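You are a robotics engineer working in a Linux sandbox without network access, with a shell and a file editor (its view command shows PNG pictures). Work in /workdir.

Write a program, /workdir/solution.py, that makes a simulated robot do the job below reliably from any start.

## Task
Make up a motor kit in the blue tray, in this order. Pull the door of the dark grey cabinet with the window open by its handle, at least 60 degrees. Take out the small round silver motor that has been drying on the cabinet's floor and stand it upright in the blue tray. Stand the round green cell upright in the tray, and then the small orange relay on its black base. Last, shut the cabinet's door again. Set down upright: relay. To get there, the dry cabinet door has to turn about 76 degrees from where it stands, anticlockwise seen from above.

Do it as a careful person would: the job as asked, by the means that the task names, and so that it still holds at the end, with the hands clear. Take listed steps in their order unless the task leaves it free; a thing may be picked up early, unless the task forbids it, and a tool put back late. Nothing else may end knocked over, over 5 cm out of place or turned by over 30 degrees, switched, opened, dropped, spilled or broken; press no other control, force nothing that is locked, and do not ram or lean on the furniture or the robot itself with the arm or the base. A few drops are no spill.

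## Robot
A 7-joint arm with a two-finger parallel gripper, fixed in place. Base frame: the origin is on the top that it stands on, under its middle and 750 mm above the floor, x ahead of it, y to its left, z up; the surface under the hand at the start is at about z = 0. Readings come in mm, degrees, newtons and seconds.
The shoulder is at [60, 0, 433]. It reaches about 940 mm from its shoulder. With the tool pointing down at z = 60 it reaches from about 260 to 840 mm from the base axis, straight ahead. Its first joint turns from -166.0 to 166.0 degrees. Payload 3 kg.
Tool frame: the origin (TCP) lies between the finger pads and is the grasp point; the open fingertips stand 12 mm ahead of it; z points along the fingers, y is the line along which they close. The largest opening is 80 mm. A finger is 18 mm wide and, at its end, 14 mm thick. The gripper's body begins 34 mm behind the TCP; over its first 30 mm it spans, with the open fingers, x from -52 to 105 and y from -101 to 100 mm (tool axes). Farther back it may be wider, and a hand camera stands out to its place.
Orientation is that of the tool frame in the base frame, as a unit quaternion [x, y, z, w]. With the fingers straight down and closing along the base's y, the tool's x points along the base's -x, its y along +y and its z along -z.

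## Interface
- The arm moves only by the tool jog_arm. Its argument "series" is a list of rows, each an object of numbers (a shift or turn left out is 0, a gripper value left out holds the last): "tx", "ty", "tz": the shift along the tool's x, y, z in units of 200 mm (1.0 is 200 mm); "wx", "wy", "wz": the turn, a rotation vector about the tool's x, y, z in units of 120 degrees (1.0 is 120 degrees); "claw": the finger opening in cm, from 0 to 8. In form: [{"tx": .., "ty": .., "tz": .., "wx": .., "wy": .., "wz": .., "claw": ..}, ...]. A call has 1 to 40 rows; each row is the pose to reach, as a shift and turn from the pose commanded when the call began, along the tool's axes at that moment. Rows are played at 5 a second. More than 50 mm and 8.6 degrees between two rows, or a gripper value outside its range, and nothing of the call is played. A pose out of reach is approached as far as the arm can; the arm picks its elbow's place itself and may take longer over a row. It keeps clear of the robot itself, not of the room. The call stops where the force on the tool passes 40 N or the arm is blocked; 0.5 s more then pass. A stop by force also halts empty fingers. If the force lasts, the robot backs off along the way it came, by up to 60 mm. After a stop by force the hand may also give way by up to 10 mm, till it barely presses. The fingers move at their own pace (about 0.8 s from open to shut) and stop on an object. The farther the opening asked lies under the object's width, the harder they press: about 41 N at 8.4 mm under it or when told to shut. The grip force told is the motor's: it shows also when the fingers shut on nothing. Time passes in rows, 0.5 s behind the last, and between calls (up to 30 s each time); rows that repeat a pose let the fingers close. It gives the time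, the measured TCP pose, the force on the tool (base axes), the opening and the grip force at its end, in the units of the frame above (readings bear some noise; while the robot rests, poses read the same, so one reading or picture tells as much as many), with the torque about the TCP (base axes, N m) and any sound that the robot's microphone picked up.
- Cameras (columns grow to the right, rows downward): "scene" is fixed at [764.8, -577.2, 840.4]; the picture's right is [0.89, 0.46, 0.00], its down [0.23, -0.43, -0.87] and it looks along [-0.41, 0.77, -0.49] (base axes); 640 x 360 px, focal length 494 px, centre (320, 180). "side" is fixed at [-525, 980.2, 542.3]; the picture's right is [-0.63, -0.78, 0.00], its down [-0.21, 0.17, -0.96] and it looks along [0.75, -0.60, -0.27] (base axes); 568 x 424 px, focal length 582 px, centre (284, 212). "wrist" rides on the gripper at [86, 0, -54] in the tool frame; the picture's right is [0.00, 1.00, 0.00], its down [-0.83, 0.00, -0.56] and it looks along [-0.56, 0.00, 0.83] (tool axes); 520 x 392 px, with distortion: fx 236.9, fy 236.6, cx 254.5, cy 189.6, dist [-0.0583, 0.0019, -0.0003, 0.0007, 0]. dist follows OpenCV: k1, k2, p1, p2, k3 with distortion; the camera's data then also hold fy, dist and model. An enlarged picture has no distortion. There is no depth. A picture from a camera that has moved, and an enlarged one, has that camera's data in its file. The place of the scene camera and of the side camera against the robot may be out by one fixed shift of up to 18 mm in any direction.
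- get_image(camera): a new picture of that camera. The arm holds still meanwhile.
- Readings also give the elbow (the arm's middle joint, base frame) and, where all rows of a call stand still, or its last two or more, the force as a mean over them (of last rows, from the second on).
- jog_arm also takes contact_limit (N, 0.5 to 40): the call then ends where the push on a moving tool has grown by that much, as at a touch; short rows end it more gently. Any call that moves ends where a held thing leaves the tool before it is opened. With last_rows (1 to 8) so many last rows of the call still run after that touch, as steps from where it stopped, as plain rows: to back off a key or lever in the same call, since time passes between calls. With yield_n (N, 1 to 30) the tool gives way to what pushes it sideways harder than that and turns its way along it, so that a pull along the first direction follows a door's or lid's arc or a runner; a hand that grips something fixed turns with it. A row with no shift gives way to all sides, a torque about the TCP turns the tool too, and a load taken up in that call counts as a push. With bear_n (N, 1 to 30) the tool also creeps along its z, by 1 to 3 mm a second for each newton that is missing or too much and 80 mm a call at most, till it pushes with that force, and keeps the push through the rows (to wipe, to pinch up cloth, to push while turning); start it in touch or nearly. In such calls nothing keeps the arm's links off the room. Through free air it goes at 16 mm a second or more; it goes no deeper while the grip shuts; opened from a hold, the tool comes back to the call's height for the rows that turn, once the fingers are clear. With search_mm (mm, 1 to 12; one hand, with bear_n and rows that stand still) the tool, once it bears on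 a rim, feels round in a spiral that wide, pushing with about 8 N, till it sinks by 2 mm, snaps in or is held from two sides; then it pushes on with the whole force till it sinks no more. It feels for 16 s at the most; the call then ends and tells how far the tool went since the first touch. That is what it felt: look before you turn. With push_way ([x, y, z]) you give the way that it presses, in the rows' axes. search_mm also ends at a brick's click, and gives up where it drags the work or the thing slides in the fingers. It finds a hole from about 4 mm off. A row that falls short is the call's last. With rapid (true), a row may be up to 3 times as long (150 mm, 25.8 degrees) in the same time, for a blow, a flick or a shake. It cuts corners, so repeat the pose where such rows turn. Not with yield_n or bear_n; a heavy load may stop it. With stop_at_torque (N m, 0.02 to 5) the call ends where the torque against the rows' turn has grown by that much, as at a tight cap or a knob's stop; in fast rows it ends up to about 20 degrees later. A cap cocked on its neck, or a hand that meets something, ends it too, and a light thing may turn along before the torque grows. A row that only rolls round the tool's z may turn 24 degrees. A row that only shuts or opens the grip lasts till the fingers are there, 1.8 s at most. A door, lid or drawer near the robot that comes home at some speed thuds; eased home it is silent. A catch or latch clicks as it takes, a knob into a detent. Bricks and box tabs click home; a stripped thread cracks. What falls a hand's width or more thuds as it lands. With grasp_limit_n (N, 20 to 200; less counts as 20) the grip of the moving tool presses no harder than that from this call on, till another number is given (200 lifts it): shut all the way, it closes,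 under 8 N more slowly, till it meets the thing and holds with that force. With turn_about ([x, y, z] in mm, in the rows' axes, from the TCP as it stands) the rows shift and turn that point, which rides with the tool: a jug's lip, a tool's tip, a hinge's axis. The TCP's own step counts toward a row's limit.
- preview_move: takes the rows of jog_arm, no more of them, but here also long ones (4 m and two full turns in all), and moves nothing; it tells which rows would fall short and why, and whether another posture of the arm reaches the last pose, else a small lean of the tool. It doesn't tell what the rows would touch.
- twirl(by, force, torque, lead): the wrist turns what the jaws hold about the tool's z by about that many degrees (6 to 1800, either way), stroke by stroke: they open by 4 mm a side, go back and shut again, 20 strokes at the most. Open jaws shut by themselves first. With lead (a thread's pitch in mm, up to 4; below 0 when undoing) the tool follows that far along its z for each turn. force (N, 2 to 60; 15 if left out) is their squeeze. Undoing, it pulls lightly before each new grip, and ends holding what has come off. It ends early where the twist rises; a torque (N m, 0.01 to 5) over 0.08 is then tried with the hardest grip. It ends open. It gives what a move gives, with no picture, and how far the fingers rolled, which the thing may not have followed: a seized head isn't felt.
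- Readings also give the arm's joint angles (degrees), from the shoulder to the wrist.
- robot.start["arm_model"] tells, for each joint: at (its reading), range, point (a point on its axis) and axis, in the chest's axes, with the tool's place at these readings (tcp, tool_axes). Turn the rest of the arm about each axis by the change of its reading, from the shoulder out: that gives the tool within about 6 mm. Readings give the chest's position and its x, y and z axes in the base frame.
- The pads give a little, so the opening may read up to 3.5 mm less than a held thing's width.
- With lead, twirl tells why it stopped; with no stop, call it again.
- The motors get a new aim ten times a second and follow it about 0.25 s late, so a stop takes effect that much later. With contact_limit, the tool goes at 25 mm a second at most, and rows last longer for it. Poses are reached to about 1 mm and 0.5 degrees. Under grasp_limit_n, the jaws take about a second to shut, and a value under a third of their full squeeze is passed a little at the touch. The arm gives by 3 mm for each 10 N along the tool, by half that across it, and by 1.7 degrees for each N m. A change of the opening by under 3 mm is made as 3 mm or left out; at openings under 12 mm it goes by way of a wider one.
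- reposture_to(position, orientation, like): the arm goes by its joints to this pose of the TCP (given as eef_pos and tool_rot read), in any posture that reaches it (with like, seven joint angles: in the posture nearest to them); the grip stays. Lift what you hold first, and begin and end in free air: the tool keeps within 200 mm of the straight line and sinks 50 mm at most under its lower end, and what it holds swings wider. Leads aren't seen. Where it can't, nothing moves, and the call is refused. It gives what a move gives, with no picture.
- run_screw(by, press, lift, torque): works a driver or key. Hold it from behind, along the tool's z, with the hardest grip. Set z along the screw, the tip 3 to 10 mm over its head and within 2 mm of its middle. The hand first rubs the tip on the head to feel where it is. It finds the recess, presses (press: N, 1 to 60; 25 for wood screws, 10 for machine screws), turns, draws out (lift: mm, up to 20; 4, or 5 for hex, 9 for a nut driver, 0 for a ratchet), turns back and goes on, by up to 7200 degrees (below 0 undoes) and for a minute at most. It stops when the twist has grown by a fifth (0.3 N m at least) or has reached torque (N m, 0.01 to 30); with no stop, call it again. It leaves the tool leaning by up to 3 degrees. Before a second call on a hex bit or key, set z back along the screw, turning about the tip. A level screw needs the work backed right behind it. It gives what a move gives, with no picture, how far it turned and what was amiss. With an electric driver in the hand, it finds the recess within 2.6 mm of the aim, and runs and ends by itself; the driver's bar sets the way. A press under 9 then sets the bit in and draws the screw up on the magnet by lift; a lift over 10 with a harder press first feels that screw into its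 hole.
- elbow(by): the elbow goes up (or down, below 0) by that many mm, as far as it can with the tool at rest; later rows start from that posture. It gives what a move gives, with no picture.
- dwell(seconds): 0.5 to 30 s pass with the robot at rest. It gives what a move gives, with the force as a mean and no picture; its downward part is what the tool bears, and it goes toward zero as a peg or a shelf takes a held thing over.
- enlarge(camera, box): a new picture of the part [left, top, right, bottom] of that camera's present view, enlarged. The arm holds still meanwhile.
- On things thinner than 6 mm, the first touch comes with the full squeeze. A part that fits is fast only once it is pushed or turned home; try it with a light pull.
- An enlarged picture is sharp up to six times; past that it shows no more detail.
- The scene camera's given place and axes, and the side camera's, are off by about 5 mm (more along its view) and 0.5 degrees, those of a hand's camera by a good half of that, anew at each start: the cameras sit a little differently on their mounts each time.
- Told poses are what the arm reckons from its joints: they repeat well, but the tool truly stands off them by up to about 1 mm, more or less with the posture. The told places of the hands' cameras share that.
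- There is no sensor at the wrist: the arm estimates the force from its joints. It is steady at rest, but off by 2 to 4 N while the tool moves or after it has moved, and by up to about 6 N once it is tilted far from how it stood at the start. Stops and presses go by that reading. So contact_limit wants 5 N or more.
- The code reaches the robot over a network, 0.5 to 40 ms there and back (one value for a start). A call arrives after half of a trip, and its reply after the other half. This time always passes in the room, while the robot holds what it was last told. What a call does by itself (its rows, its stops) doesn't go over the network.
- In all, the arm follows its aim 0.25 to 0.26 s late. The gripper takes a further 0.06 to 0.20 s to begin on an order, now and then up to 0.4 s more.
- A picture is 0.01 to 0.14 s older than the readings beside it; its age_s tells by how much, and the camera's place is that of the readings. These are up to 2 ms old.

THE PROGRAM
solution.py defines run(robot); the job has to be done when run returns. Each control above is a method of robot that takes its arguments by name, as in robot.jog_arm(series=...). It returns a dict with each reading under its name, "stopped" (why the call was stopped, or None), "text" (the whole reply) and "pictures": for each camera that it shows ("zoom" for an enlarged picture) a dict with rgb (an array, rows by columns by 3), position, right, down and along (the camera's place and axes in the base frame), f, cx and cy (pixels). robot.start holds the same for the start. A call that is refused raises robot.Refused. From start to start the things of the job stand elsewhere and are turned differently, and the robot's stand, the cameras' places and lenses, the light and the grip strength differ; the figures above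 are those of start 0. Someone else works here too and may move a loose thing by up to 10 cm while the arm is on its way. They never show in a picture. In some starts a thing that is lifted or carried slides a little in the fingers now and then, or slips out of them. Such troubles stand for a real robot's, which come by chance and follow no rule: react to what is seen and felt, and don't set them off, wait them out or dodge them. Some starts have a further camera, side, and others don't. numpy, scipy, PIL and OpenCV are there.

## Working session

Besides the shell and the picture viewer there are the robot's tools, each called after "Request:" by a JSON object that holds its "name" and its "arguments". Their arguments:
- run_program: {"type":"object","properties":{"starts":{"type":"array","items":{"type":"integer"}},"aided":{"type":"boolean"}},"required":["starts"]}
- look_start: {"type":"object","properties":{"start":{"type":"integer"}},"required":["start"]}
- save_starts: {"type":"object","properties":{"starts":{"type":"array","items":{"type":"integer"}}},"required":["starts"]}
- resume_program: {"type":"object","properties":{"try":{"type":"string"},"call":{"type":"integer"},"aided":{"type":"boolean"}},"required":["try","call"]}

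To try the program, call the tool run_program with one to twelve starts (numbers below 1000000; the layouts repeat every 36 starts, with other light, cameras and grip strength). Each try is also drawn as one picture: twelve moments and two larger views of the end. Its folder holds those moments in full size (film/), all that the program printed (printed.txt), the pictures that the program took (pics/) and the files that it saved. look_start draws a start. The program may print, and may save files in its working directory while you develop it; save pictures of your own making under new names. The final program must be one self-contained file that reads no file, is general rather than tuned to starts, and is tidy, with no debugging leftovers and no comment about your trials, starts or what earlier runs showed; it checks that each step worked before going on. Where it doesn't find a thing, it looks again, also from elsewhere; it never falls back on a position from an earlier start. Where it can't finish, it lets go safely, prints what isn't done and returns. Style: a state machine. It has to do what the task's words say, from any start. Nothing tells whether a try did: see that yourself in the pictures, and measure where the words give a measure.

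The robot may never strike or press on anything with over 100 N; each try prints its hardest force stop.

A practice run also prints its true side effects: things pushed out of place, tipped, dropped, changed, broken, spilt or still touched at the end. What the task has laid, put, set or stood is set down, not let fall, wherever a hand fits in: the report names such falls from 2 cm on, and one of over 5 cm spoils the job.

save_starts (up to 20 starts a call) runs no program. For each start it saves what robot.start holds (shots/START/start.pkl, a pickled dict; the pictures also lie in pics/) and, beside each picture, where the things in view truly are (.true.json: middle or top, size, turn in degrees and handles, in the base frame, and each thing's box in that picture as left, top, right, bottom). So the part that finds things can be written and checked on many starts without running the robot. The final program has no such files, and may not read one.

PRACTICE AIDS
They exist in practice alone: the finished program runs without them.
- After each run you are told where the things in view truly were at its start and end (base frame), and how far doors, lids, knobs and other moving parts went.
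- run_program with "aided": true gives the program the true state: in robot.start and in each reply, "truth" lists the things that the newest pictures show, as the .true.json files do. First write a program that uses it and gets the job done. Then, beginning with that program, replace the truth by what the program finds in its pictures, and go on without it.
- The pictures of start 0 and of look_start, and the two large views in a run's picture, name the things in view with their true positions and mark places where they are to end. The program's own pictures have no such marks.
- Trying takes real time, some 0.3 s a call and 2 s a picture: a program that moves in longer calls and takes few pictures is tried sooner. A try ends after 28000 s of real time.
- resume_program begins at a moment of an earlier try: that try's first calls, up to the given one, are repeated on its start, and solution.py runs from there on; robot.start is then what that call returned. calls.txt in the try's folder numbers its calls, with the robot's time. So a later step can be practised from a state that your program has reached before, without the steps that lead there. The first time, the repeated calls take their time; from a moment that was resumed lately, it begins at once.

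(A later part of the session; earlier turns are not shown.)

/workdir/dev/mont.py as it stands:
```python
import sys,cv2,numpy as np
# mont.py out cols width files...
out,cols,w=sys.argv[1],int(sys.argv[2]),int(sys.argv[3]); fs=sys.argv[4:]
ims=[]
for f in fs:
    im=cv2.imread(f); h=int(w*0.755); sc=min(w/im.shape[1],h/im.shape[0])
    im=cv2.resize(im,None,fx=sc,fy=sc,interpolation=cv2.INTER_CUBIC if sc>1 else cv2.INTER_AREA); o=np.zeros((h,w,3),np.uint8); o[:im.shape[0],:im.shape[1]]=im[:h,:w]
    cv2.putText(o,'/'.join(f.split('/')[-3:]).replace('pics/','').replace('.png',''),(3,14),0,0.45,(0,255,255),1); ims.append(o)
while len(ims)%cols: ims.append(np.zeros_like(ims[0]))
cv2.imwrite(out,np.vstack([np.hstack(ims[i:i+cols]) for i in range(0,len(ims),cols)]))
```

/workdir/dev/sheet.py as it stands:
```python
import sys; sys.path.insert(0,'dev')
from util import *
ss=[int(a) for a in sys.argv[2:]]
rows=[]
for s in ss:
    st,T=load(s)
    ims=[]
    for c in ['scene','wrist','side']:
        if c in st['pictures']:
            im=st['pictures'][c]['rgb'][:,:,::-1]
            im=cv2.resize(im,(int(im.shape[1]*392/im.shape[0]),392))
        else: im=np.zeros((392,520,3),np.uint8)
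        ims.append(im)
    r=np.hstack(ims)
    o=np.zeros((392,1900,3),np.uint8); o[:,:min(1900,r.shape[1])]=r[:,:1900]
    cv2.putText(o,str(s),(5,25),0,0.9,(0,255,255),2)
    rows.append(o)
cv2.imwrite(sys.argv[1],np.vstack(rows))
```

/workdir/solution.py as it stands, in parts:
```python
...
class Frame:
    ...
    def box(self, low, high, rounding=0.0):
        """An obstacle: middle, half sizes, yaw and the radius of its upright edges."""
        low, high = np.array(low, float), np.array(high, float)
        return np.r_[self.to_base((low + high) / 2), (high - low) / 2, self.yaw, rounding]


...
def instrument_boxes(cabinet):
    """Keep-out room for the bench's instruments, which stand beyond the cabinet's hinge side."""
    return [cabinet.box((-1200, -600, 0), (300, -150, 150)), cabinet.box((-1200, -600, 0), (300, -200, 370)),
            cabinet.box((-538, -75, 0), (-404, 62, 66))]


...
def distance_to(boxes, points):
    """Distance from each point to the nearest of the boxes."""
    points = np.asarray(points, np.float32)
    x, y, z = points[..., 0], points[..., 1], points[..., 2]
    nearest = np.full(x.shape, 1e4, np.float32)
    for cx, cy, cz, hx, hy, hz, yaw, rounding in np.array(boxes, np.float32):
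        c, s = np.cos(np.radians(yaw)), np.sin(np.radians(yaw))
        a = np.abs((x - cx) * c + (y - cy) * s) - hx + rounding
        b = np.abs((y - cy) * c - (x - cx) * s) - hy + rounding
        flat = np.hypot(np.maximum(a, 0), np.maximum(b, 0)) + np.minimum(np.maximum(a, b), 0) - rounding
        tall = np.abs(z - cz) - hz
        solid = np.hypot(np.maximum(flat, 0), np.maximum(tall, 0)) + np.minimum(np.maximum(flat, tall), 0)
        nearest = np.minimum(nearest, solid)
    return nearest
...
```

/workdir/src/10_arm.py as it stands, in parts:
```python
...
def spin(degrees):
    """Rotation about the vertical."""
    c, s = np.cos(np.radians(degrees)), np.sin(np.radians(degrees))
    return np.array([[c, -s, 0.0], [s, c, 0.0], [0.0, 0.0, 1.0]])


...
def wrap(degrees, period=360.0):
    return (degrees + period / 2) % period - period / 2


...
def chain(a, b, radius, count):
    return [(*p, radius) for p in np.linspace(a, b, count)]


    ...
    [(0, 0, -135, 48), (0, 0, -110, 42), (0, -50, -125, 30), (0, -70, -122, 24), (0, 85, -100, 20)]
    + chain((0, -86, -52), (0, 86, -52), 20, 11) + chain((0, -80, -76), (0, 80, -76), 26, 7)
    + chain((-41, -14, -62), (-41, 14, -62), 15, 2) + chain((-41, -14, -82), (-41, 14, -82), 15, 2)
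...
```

View /workdir/dev/a.png

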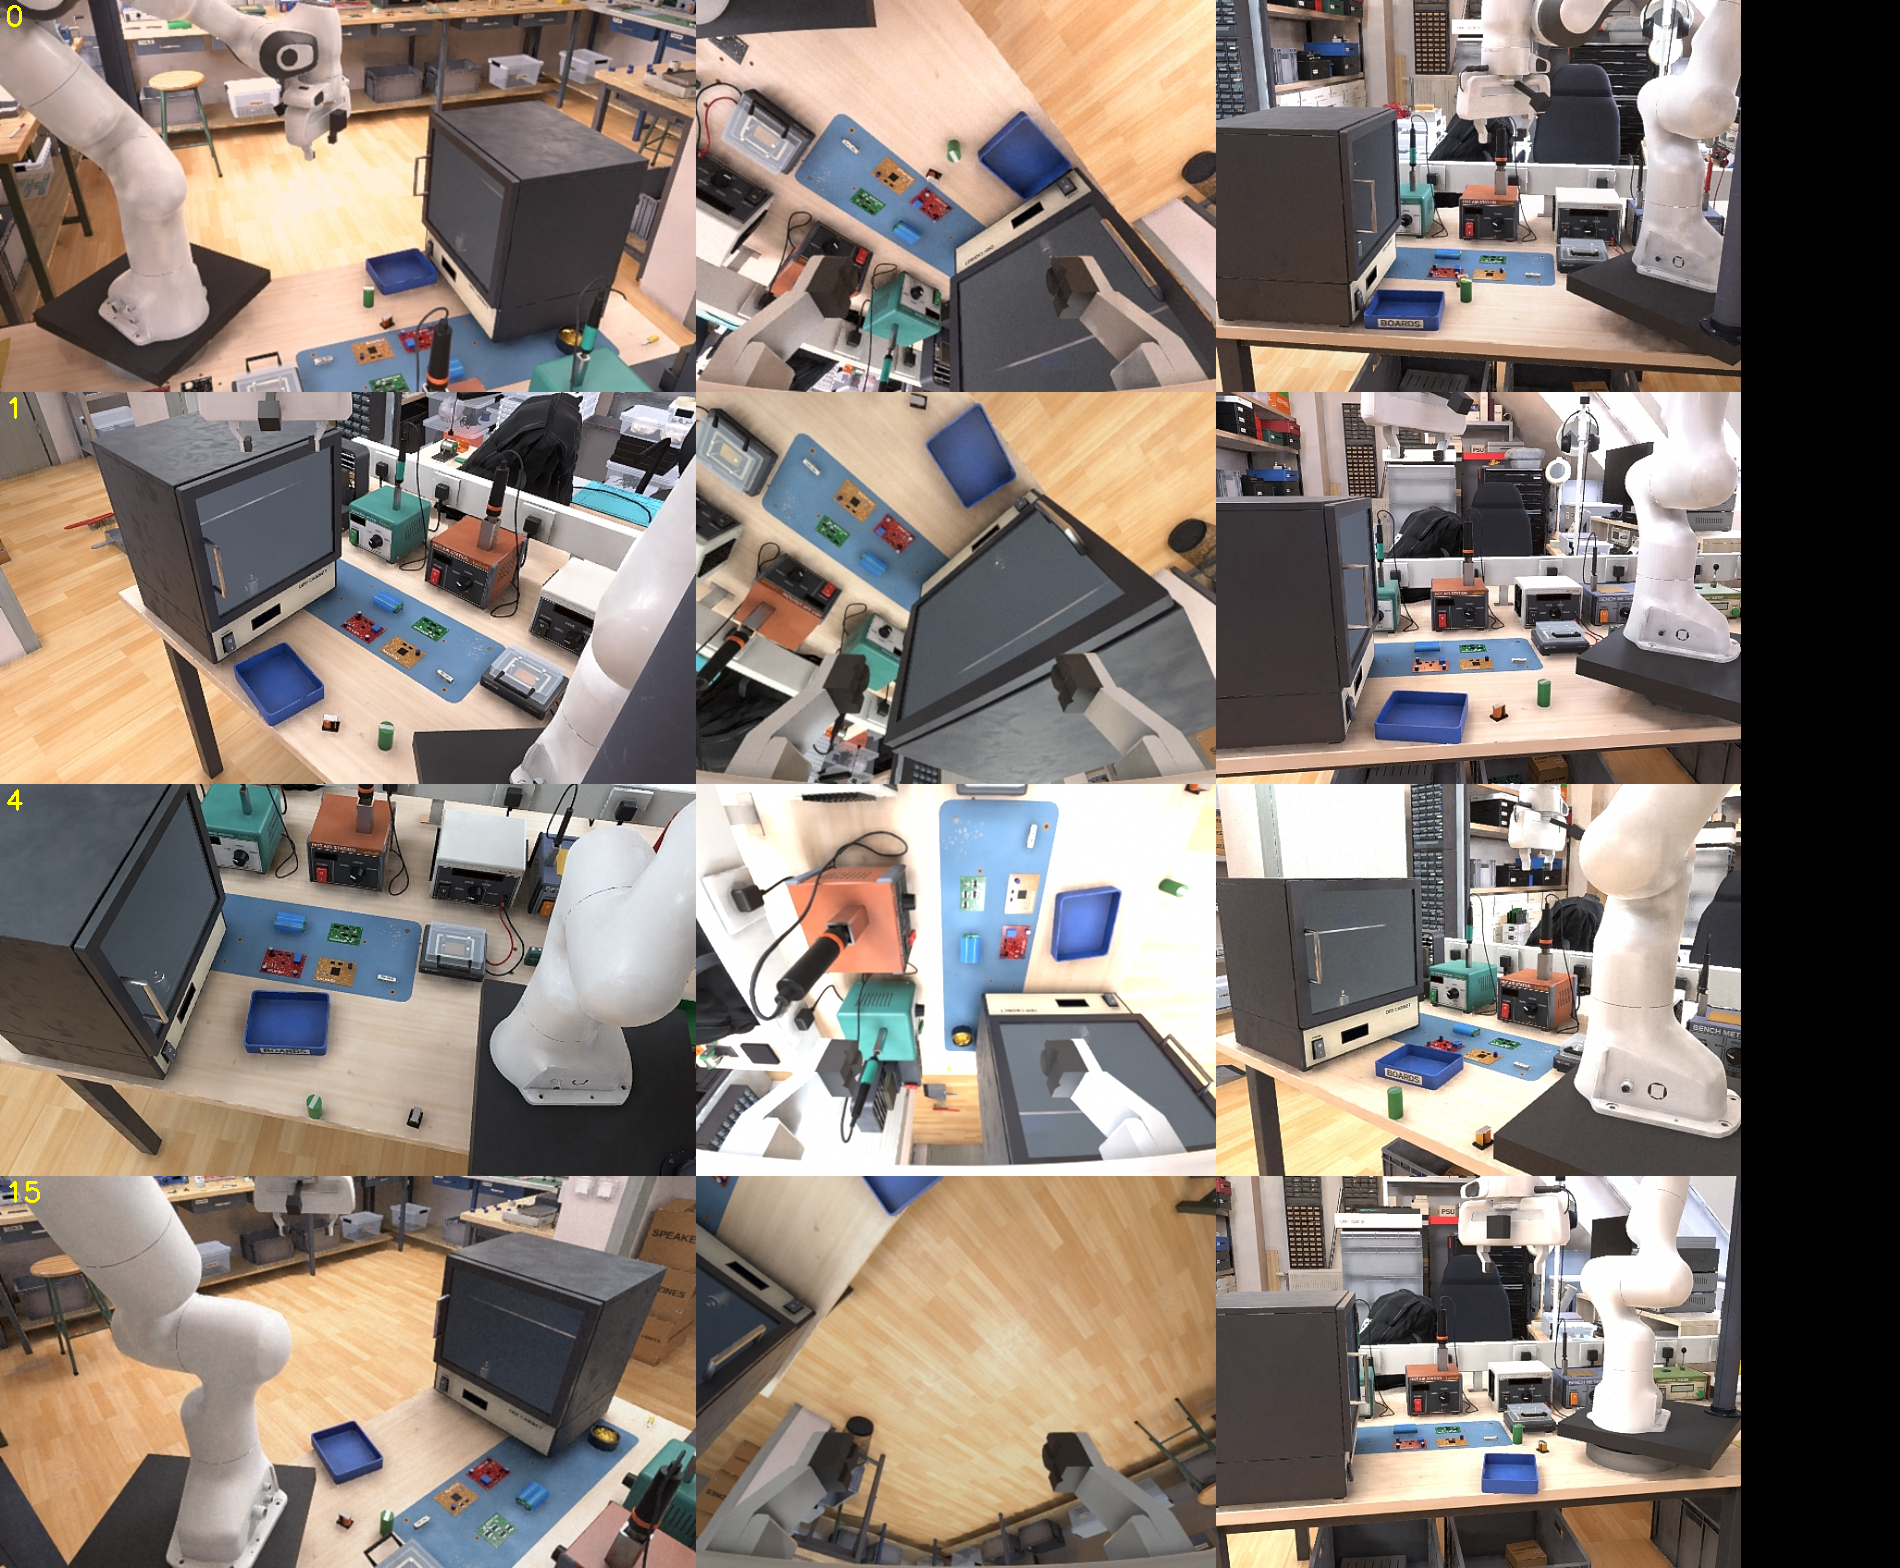

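```bash
cd /workdir && ls runs/006_start1/pics/*.png | wc -l && python3 dev/mont.py dev/a.png 4 480 $(ls runs/006_start1/pics/*wrist.png | head -24)
```

```text
29
```

View /workdir/dev/a.png

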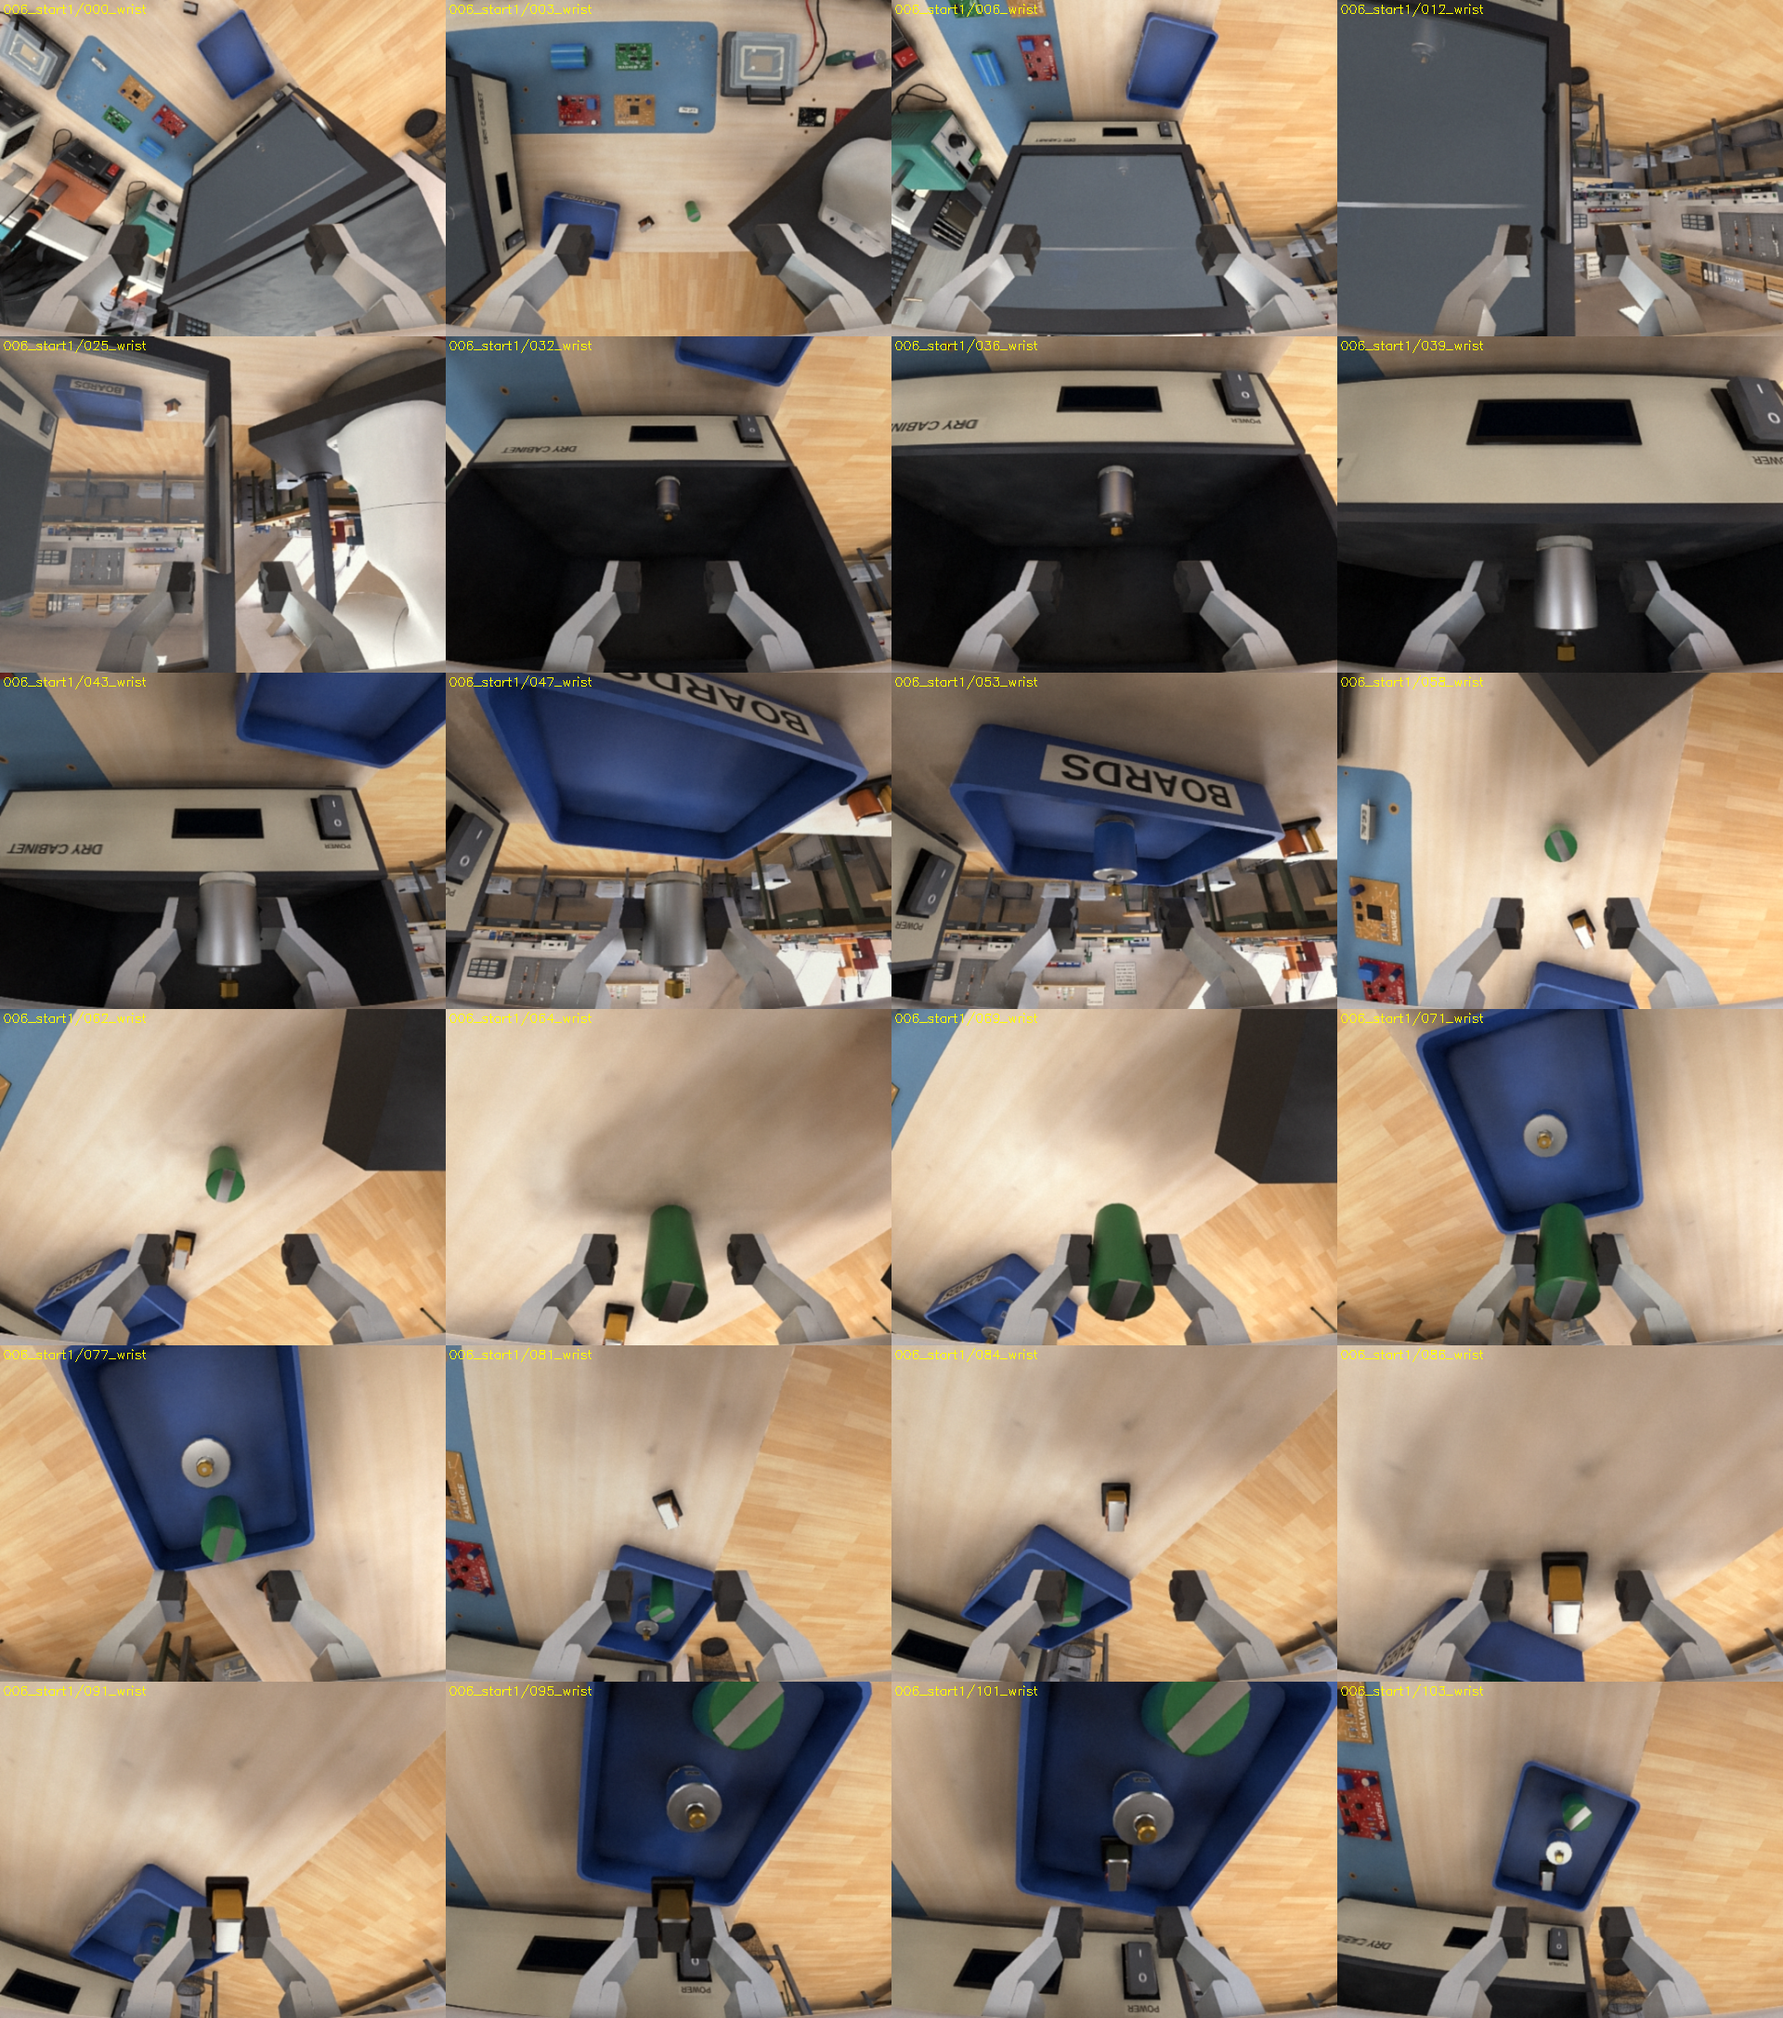

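```bash
cd /workdir && mkdir -p old && cp -r src old/src_v1 && cat > src/00_head.py <<'EOF'
"""Makes up a motor kit in the blue tray."""

from collections import Counter
from dataclasses import dataclass, field, replace
from enum import Enum, auto
from functools import cached_property
from itertools import product

import cv2
import numpy as np
from scipy.spatial.distance import cdist
from scipy.spatial.transform import Rotation

EOF
python3 - <<'EOF'
import re
p='/workdir/src/10_arm.py'; s=open(p).read()
s=s.replace("chain((0, -86, -52), (0, 86, -52), 20, 11)","chain((0, -86, -54), (0, 86, -54), 20, 11)")
open(p,'w').write(s)
EOF
cat > src/20_world.py <<'EOF'
# --------------------------------------------------------------------------
# The things of the job and the room they take up
# --------------------------------------------------------------------------

@dataclass(frozen=True)
class Part:
    """A part of the kit. Its frame has the origin under its foot and z along its height."""
    name: str
    size: tuple
    grip_height: float
    grips: tuple  # (turn of the hand about the part's z, width between the pads, cost)


def round_grips(width):
    return tuple((turn, width, 0) for turn in range(0, 360, 15))


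MOTOR = Part("motor", (27, 27, 49), 24, round_grips(27))
CELL = Part("cell", (26, 26, 50), 32, round_grips(26))
RELAY = Part("relay", (30, 22, 26), 17, ((0, 15, 0), (180, 15, 0), (90, 24, 6), (270, 24, 6)))
KIT = (MOTOR, CELL, RELAY)

# Cabinet frame: origin on the bench under the hinge, x into the cabinet, y along the shut door.
HANDLE = np.array([-40.0, 333.0, 250.0])
HANDLE_WIDTH = 11.0
CABINET_FLOOR = 100.0
TRAY_SIZE = np.array([150.0, 120.0, 30.0])
TRAY_FLOOR = 3.0


@dataclass
class Frame:
    """A place, a turn about the vertical and, for a thing that lies, how it is tipped over."""
    origin: np.ndarray
    yaw: float = 0.0
    rest: np.ndarray = field(default_factory=lambda: np.eye(3))

    @property
    def axes(self):
        return spin(self.yaw) @ self.rest

    @property
    def upright(self):
        return self.rest[2, 2] > 0.9

    def to_base(self, points):
        return self.origin + np.asarray(points, float) @ self.axes.T

    def to_local(self, points):
        return (np.asarray(points, float) - self.origin) @ self.axes

    def turned(self, degrees):
        return replace(self, yaw=self.yaw + degrees)

    def box(self, low, high, rounding=0.0):
        """An obstacle: middle, half sizes, yaw and the radius of its upright edges."""
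        low, high = np.array(low, float), np.array(high, float)
        return np.r_[self.to_base((low + high) / 2), np.abs(self.rest) @ (high - low) / 2, self.yaw, rounding]


BASE = Frame(np.zeros(3))
BENCH_TOP = [BASE.box((-3000, -3000, -100), (3000, 3000, 0))]
BENCH_CLUTTER = [BASE.box((-3000, -3000, -100), (3000, 3000, 50))]
STAND = [BASE.box((-210, -140, 68), (143, 215, 101)), BASE.box((-130, -130, 0), (130, 130, 70), 130),
         BASE.box((-205, 130, 100), (-135, 200, 1200), 35)]
OWN_COLUMN = [BASE.box((-95, -95, 100), (135, 95, 200), 70), BASE.box((-10, -70, 100), (130, 70, 400), 70),
              BASE.box((-55, -115, 365), (175, 115, 500), 115)]


def cabinet_boxes(cabinet):
    base, back, roof = ((8, -2, 0), (290, 358, CABINET_FLOOR)), ((270, -2, 0), (290, 358, 400)), ((10, -2, 384), (290, 358, 400))
    sides = [((10, y, 0), (290, y + 16, 400)) for y in (-2, 342)]
    shelf, switch = ((55, -2, 276), (290, 358, 286)), ((-8, 305, 22), (10, 340, 70))
    return [cabinet.box(*corners) for corners in (base, back, roof, *sides, shelf, switch)]


def door_boxes(door):
    return [door.box((-9, -2, CABINET_FLOOR), (10, 361, 401)), door.box((-46, 327, 188), (-34, 339, 312), 6),
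            door.box((-46, 327, 188), (0, 339, 200)), door.box((-46, 327, 300), (0, 339, 312))]


def instrument_boxes(cabinet):
    """Keep-out room for the bench's instruments, which stand beyond the cabinet's hinge side."""
    return [cabinet.box((-1200, -600, 0), (300, -150, 150)), cabinet.box((-1200, -600, 0), (300, -200, 370)),
            cabinet.box((-538, -75, 0), (-404, 62, 66))]


def tray_boxes(tray):
    x, y, z = TRAY_SIZE / [2, 2, 1]
    return [tray.box((-x, -y, 0), (4 - x, y, z)), tray.box((x - 4, -y, 0), (x, y, z)),
            tray.box((-x, -y, 0), (x, 4 - y, z)), tray.box((-x, y - 4, 0), (x, y, z))]


def part_box(part, frame):
    x, y, z = part.size
    return frame.box((-x / 2, -y / 2, 0), (x / 2, y / 2, z), x / 2 if x == y and frame.upright else 0)


def distance_to(boxes, points):
    """Distance from each point to the nearest of the boxes."""
    points = np.asarray(points, np.float32)
    x, y, z = points[..., 0], points[..., 1], points[..., 2]
    nearest = np.full(x.shape, 1e4, np.float32)
    for cx, cy, cz, hx, hy, hz, yaw, rounding in np.array(boxes, np.float32):
        c, s = np.cos(np.radians(yaw)), np.sin(np.radians(yaw))
        a = np.abs((x - cx) * c + (y - cy) * s) - hx + rounding
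        b = np.abs((y - cy) * c - (x - cx) * s) - hy + rounding
        flat = np.hypot(np.maximum(a, 0), np.maximum(b, 0)) + np.minimum(np.maximum(a, b), 0) - rounding
        tall = np.abs(z - cz) - hz
        solid = np.hypot(np.maximum(flat, 0), np.maximum(tall, 0)) + np.minimum(np.maximum(flat, tall), 0)
        nearest = np.minimum(nearest, solid)
    return nearest


@dataclass
class Room:
    """Where things were last seen."""
    cabinet: Frame = None
    door_angle: float = 0.0
    tray: Frame = None
    parts: dict = field(default_factory=dict)

    @property
    def door(self):
        return self.cabinet.turned(self.door_angle)

    def boxes(self, without=None):
        boxes = BENCH_TOP + STAND
        if self.cabinet:
            boxes = boxes + cabinet_boxes(self.cabinet) + door_boxes(self.door) + instrument_boxes(self.cabinet)
        if self.tray:
            boxes = boxes + tray_boxes(self.tray)
        return boxes + [part_box(part, frame) for part, frame in self.parts.items() if part is not without]

    def in_tray(self, point):
        return self.tray is not None and (np.abs(self.tray.to_local(point)[:2]) < TRAY_SIZE[:2] / 2 - 8).all()

    def in_cabinet(self, point):
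        x, y, _ = self.cabinet.to_local(point)
        return 8 < x < 290 and 0 < y < 358

    def is_placed(self, part):
        frame = self.parts.get(part)
        return frame is not None and frame.upright and self.in_tray(frame.origin)

    def move_tray(self, tray):
        """Takes the tray's new place; what stands in it has gone along."""
        if self.tray:
            tray = replace(tray, yaw=self.tray.yaw + wrap(tray.yaw - self.tray.yaw, 180))
            for part, frame in self.parts.items():
                if self.in_tray(frame.origin):
                    origin = tray.to_base(self.tray.to_local(frame.origin))
                    self.parts[part] = Frame(origin, frame.yaw + tray.yaw - self.tray.yaw, frame.rest)
        self.tray = tray
EOF
python3 dev/sheet.py dev/a.png 24 28 31 23
```

```text
(no output)
```

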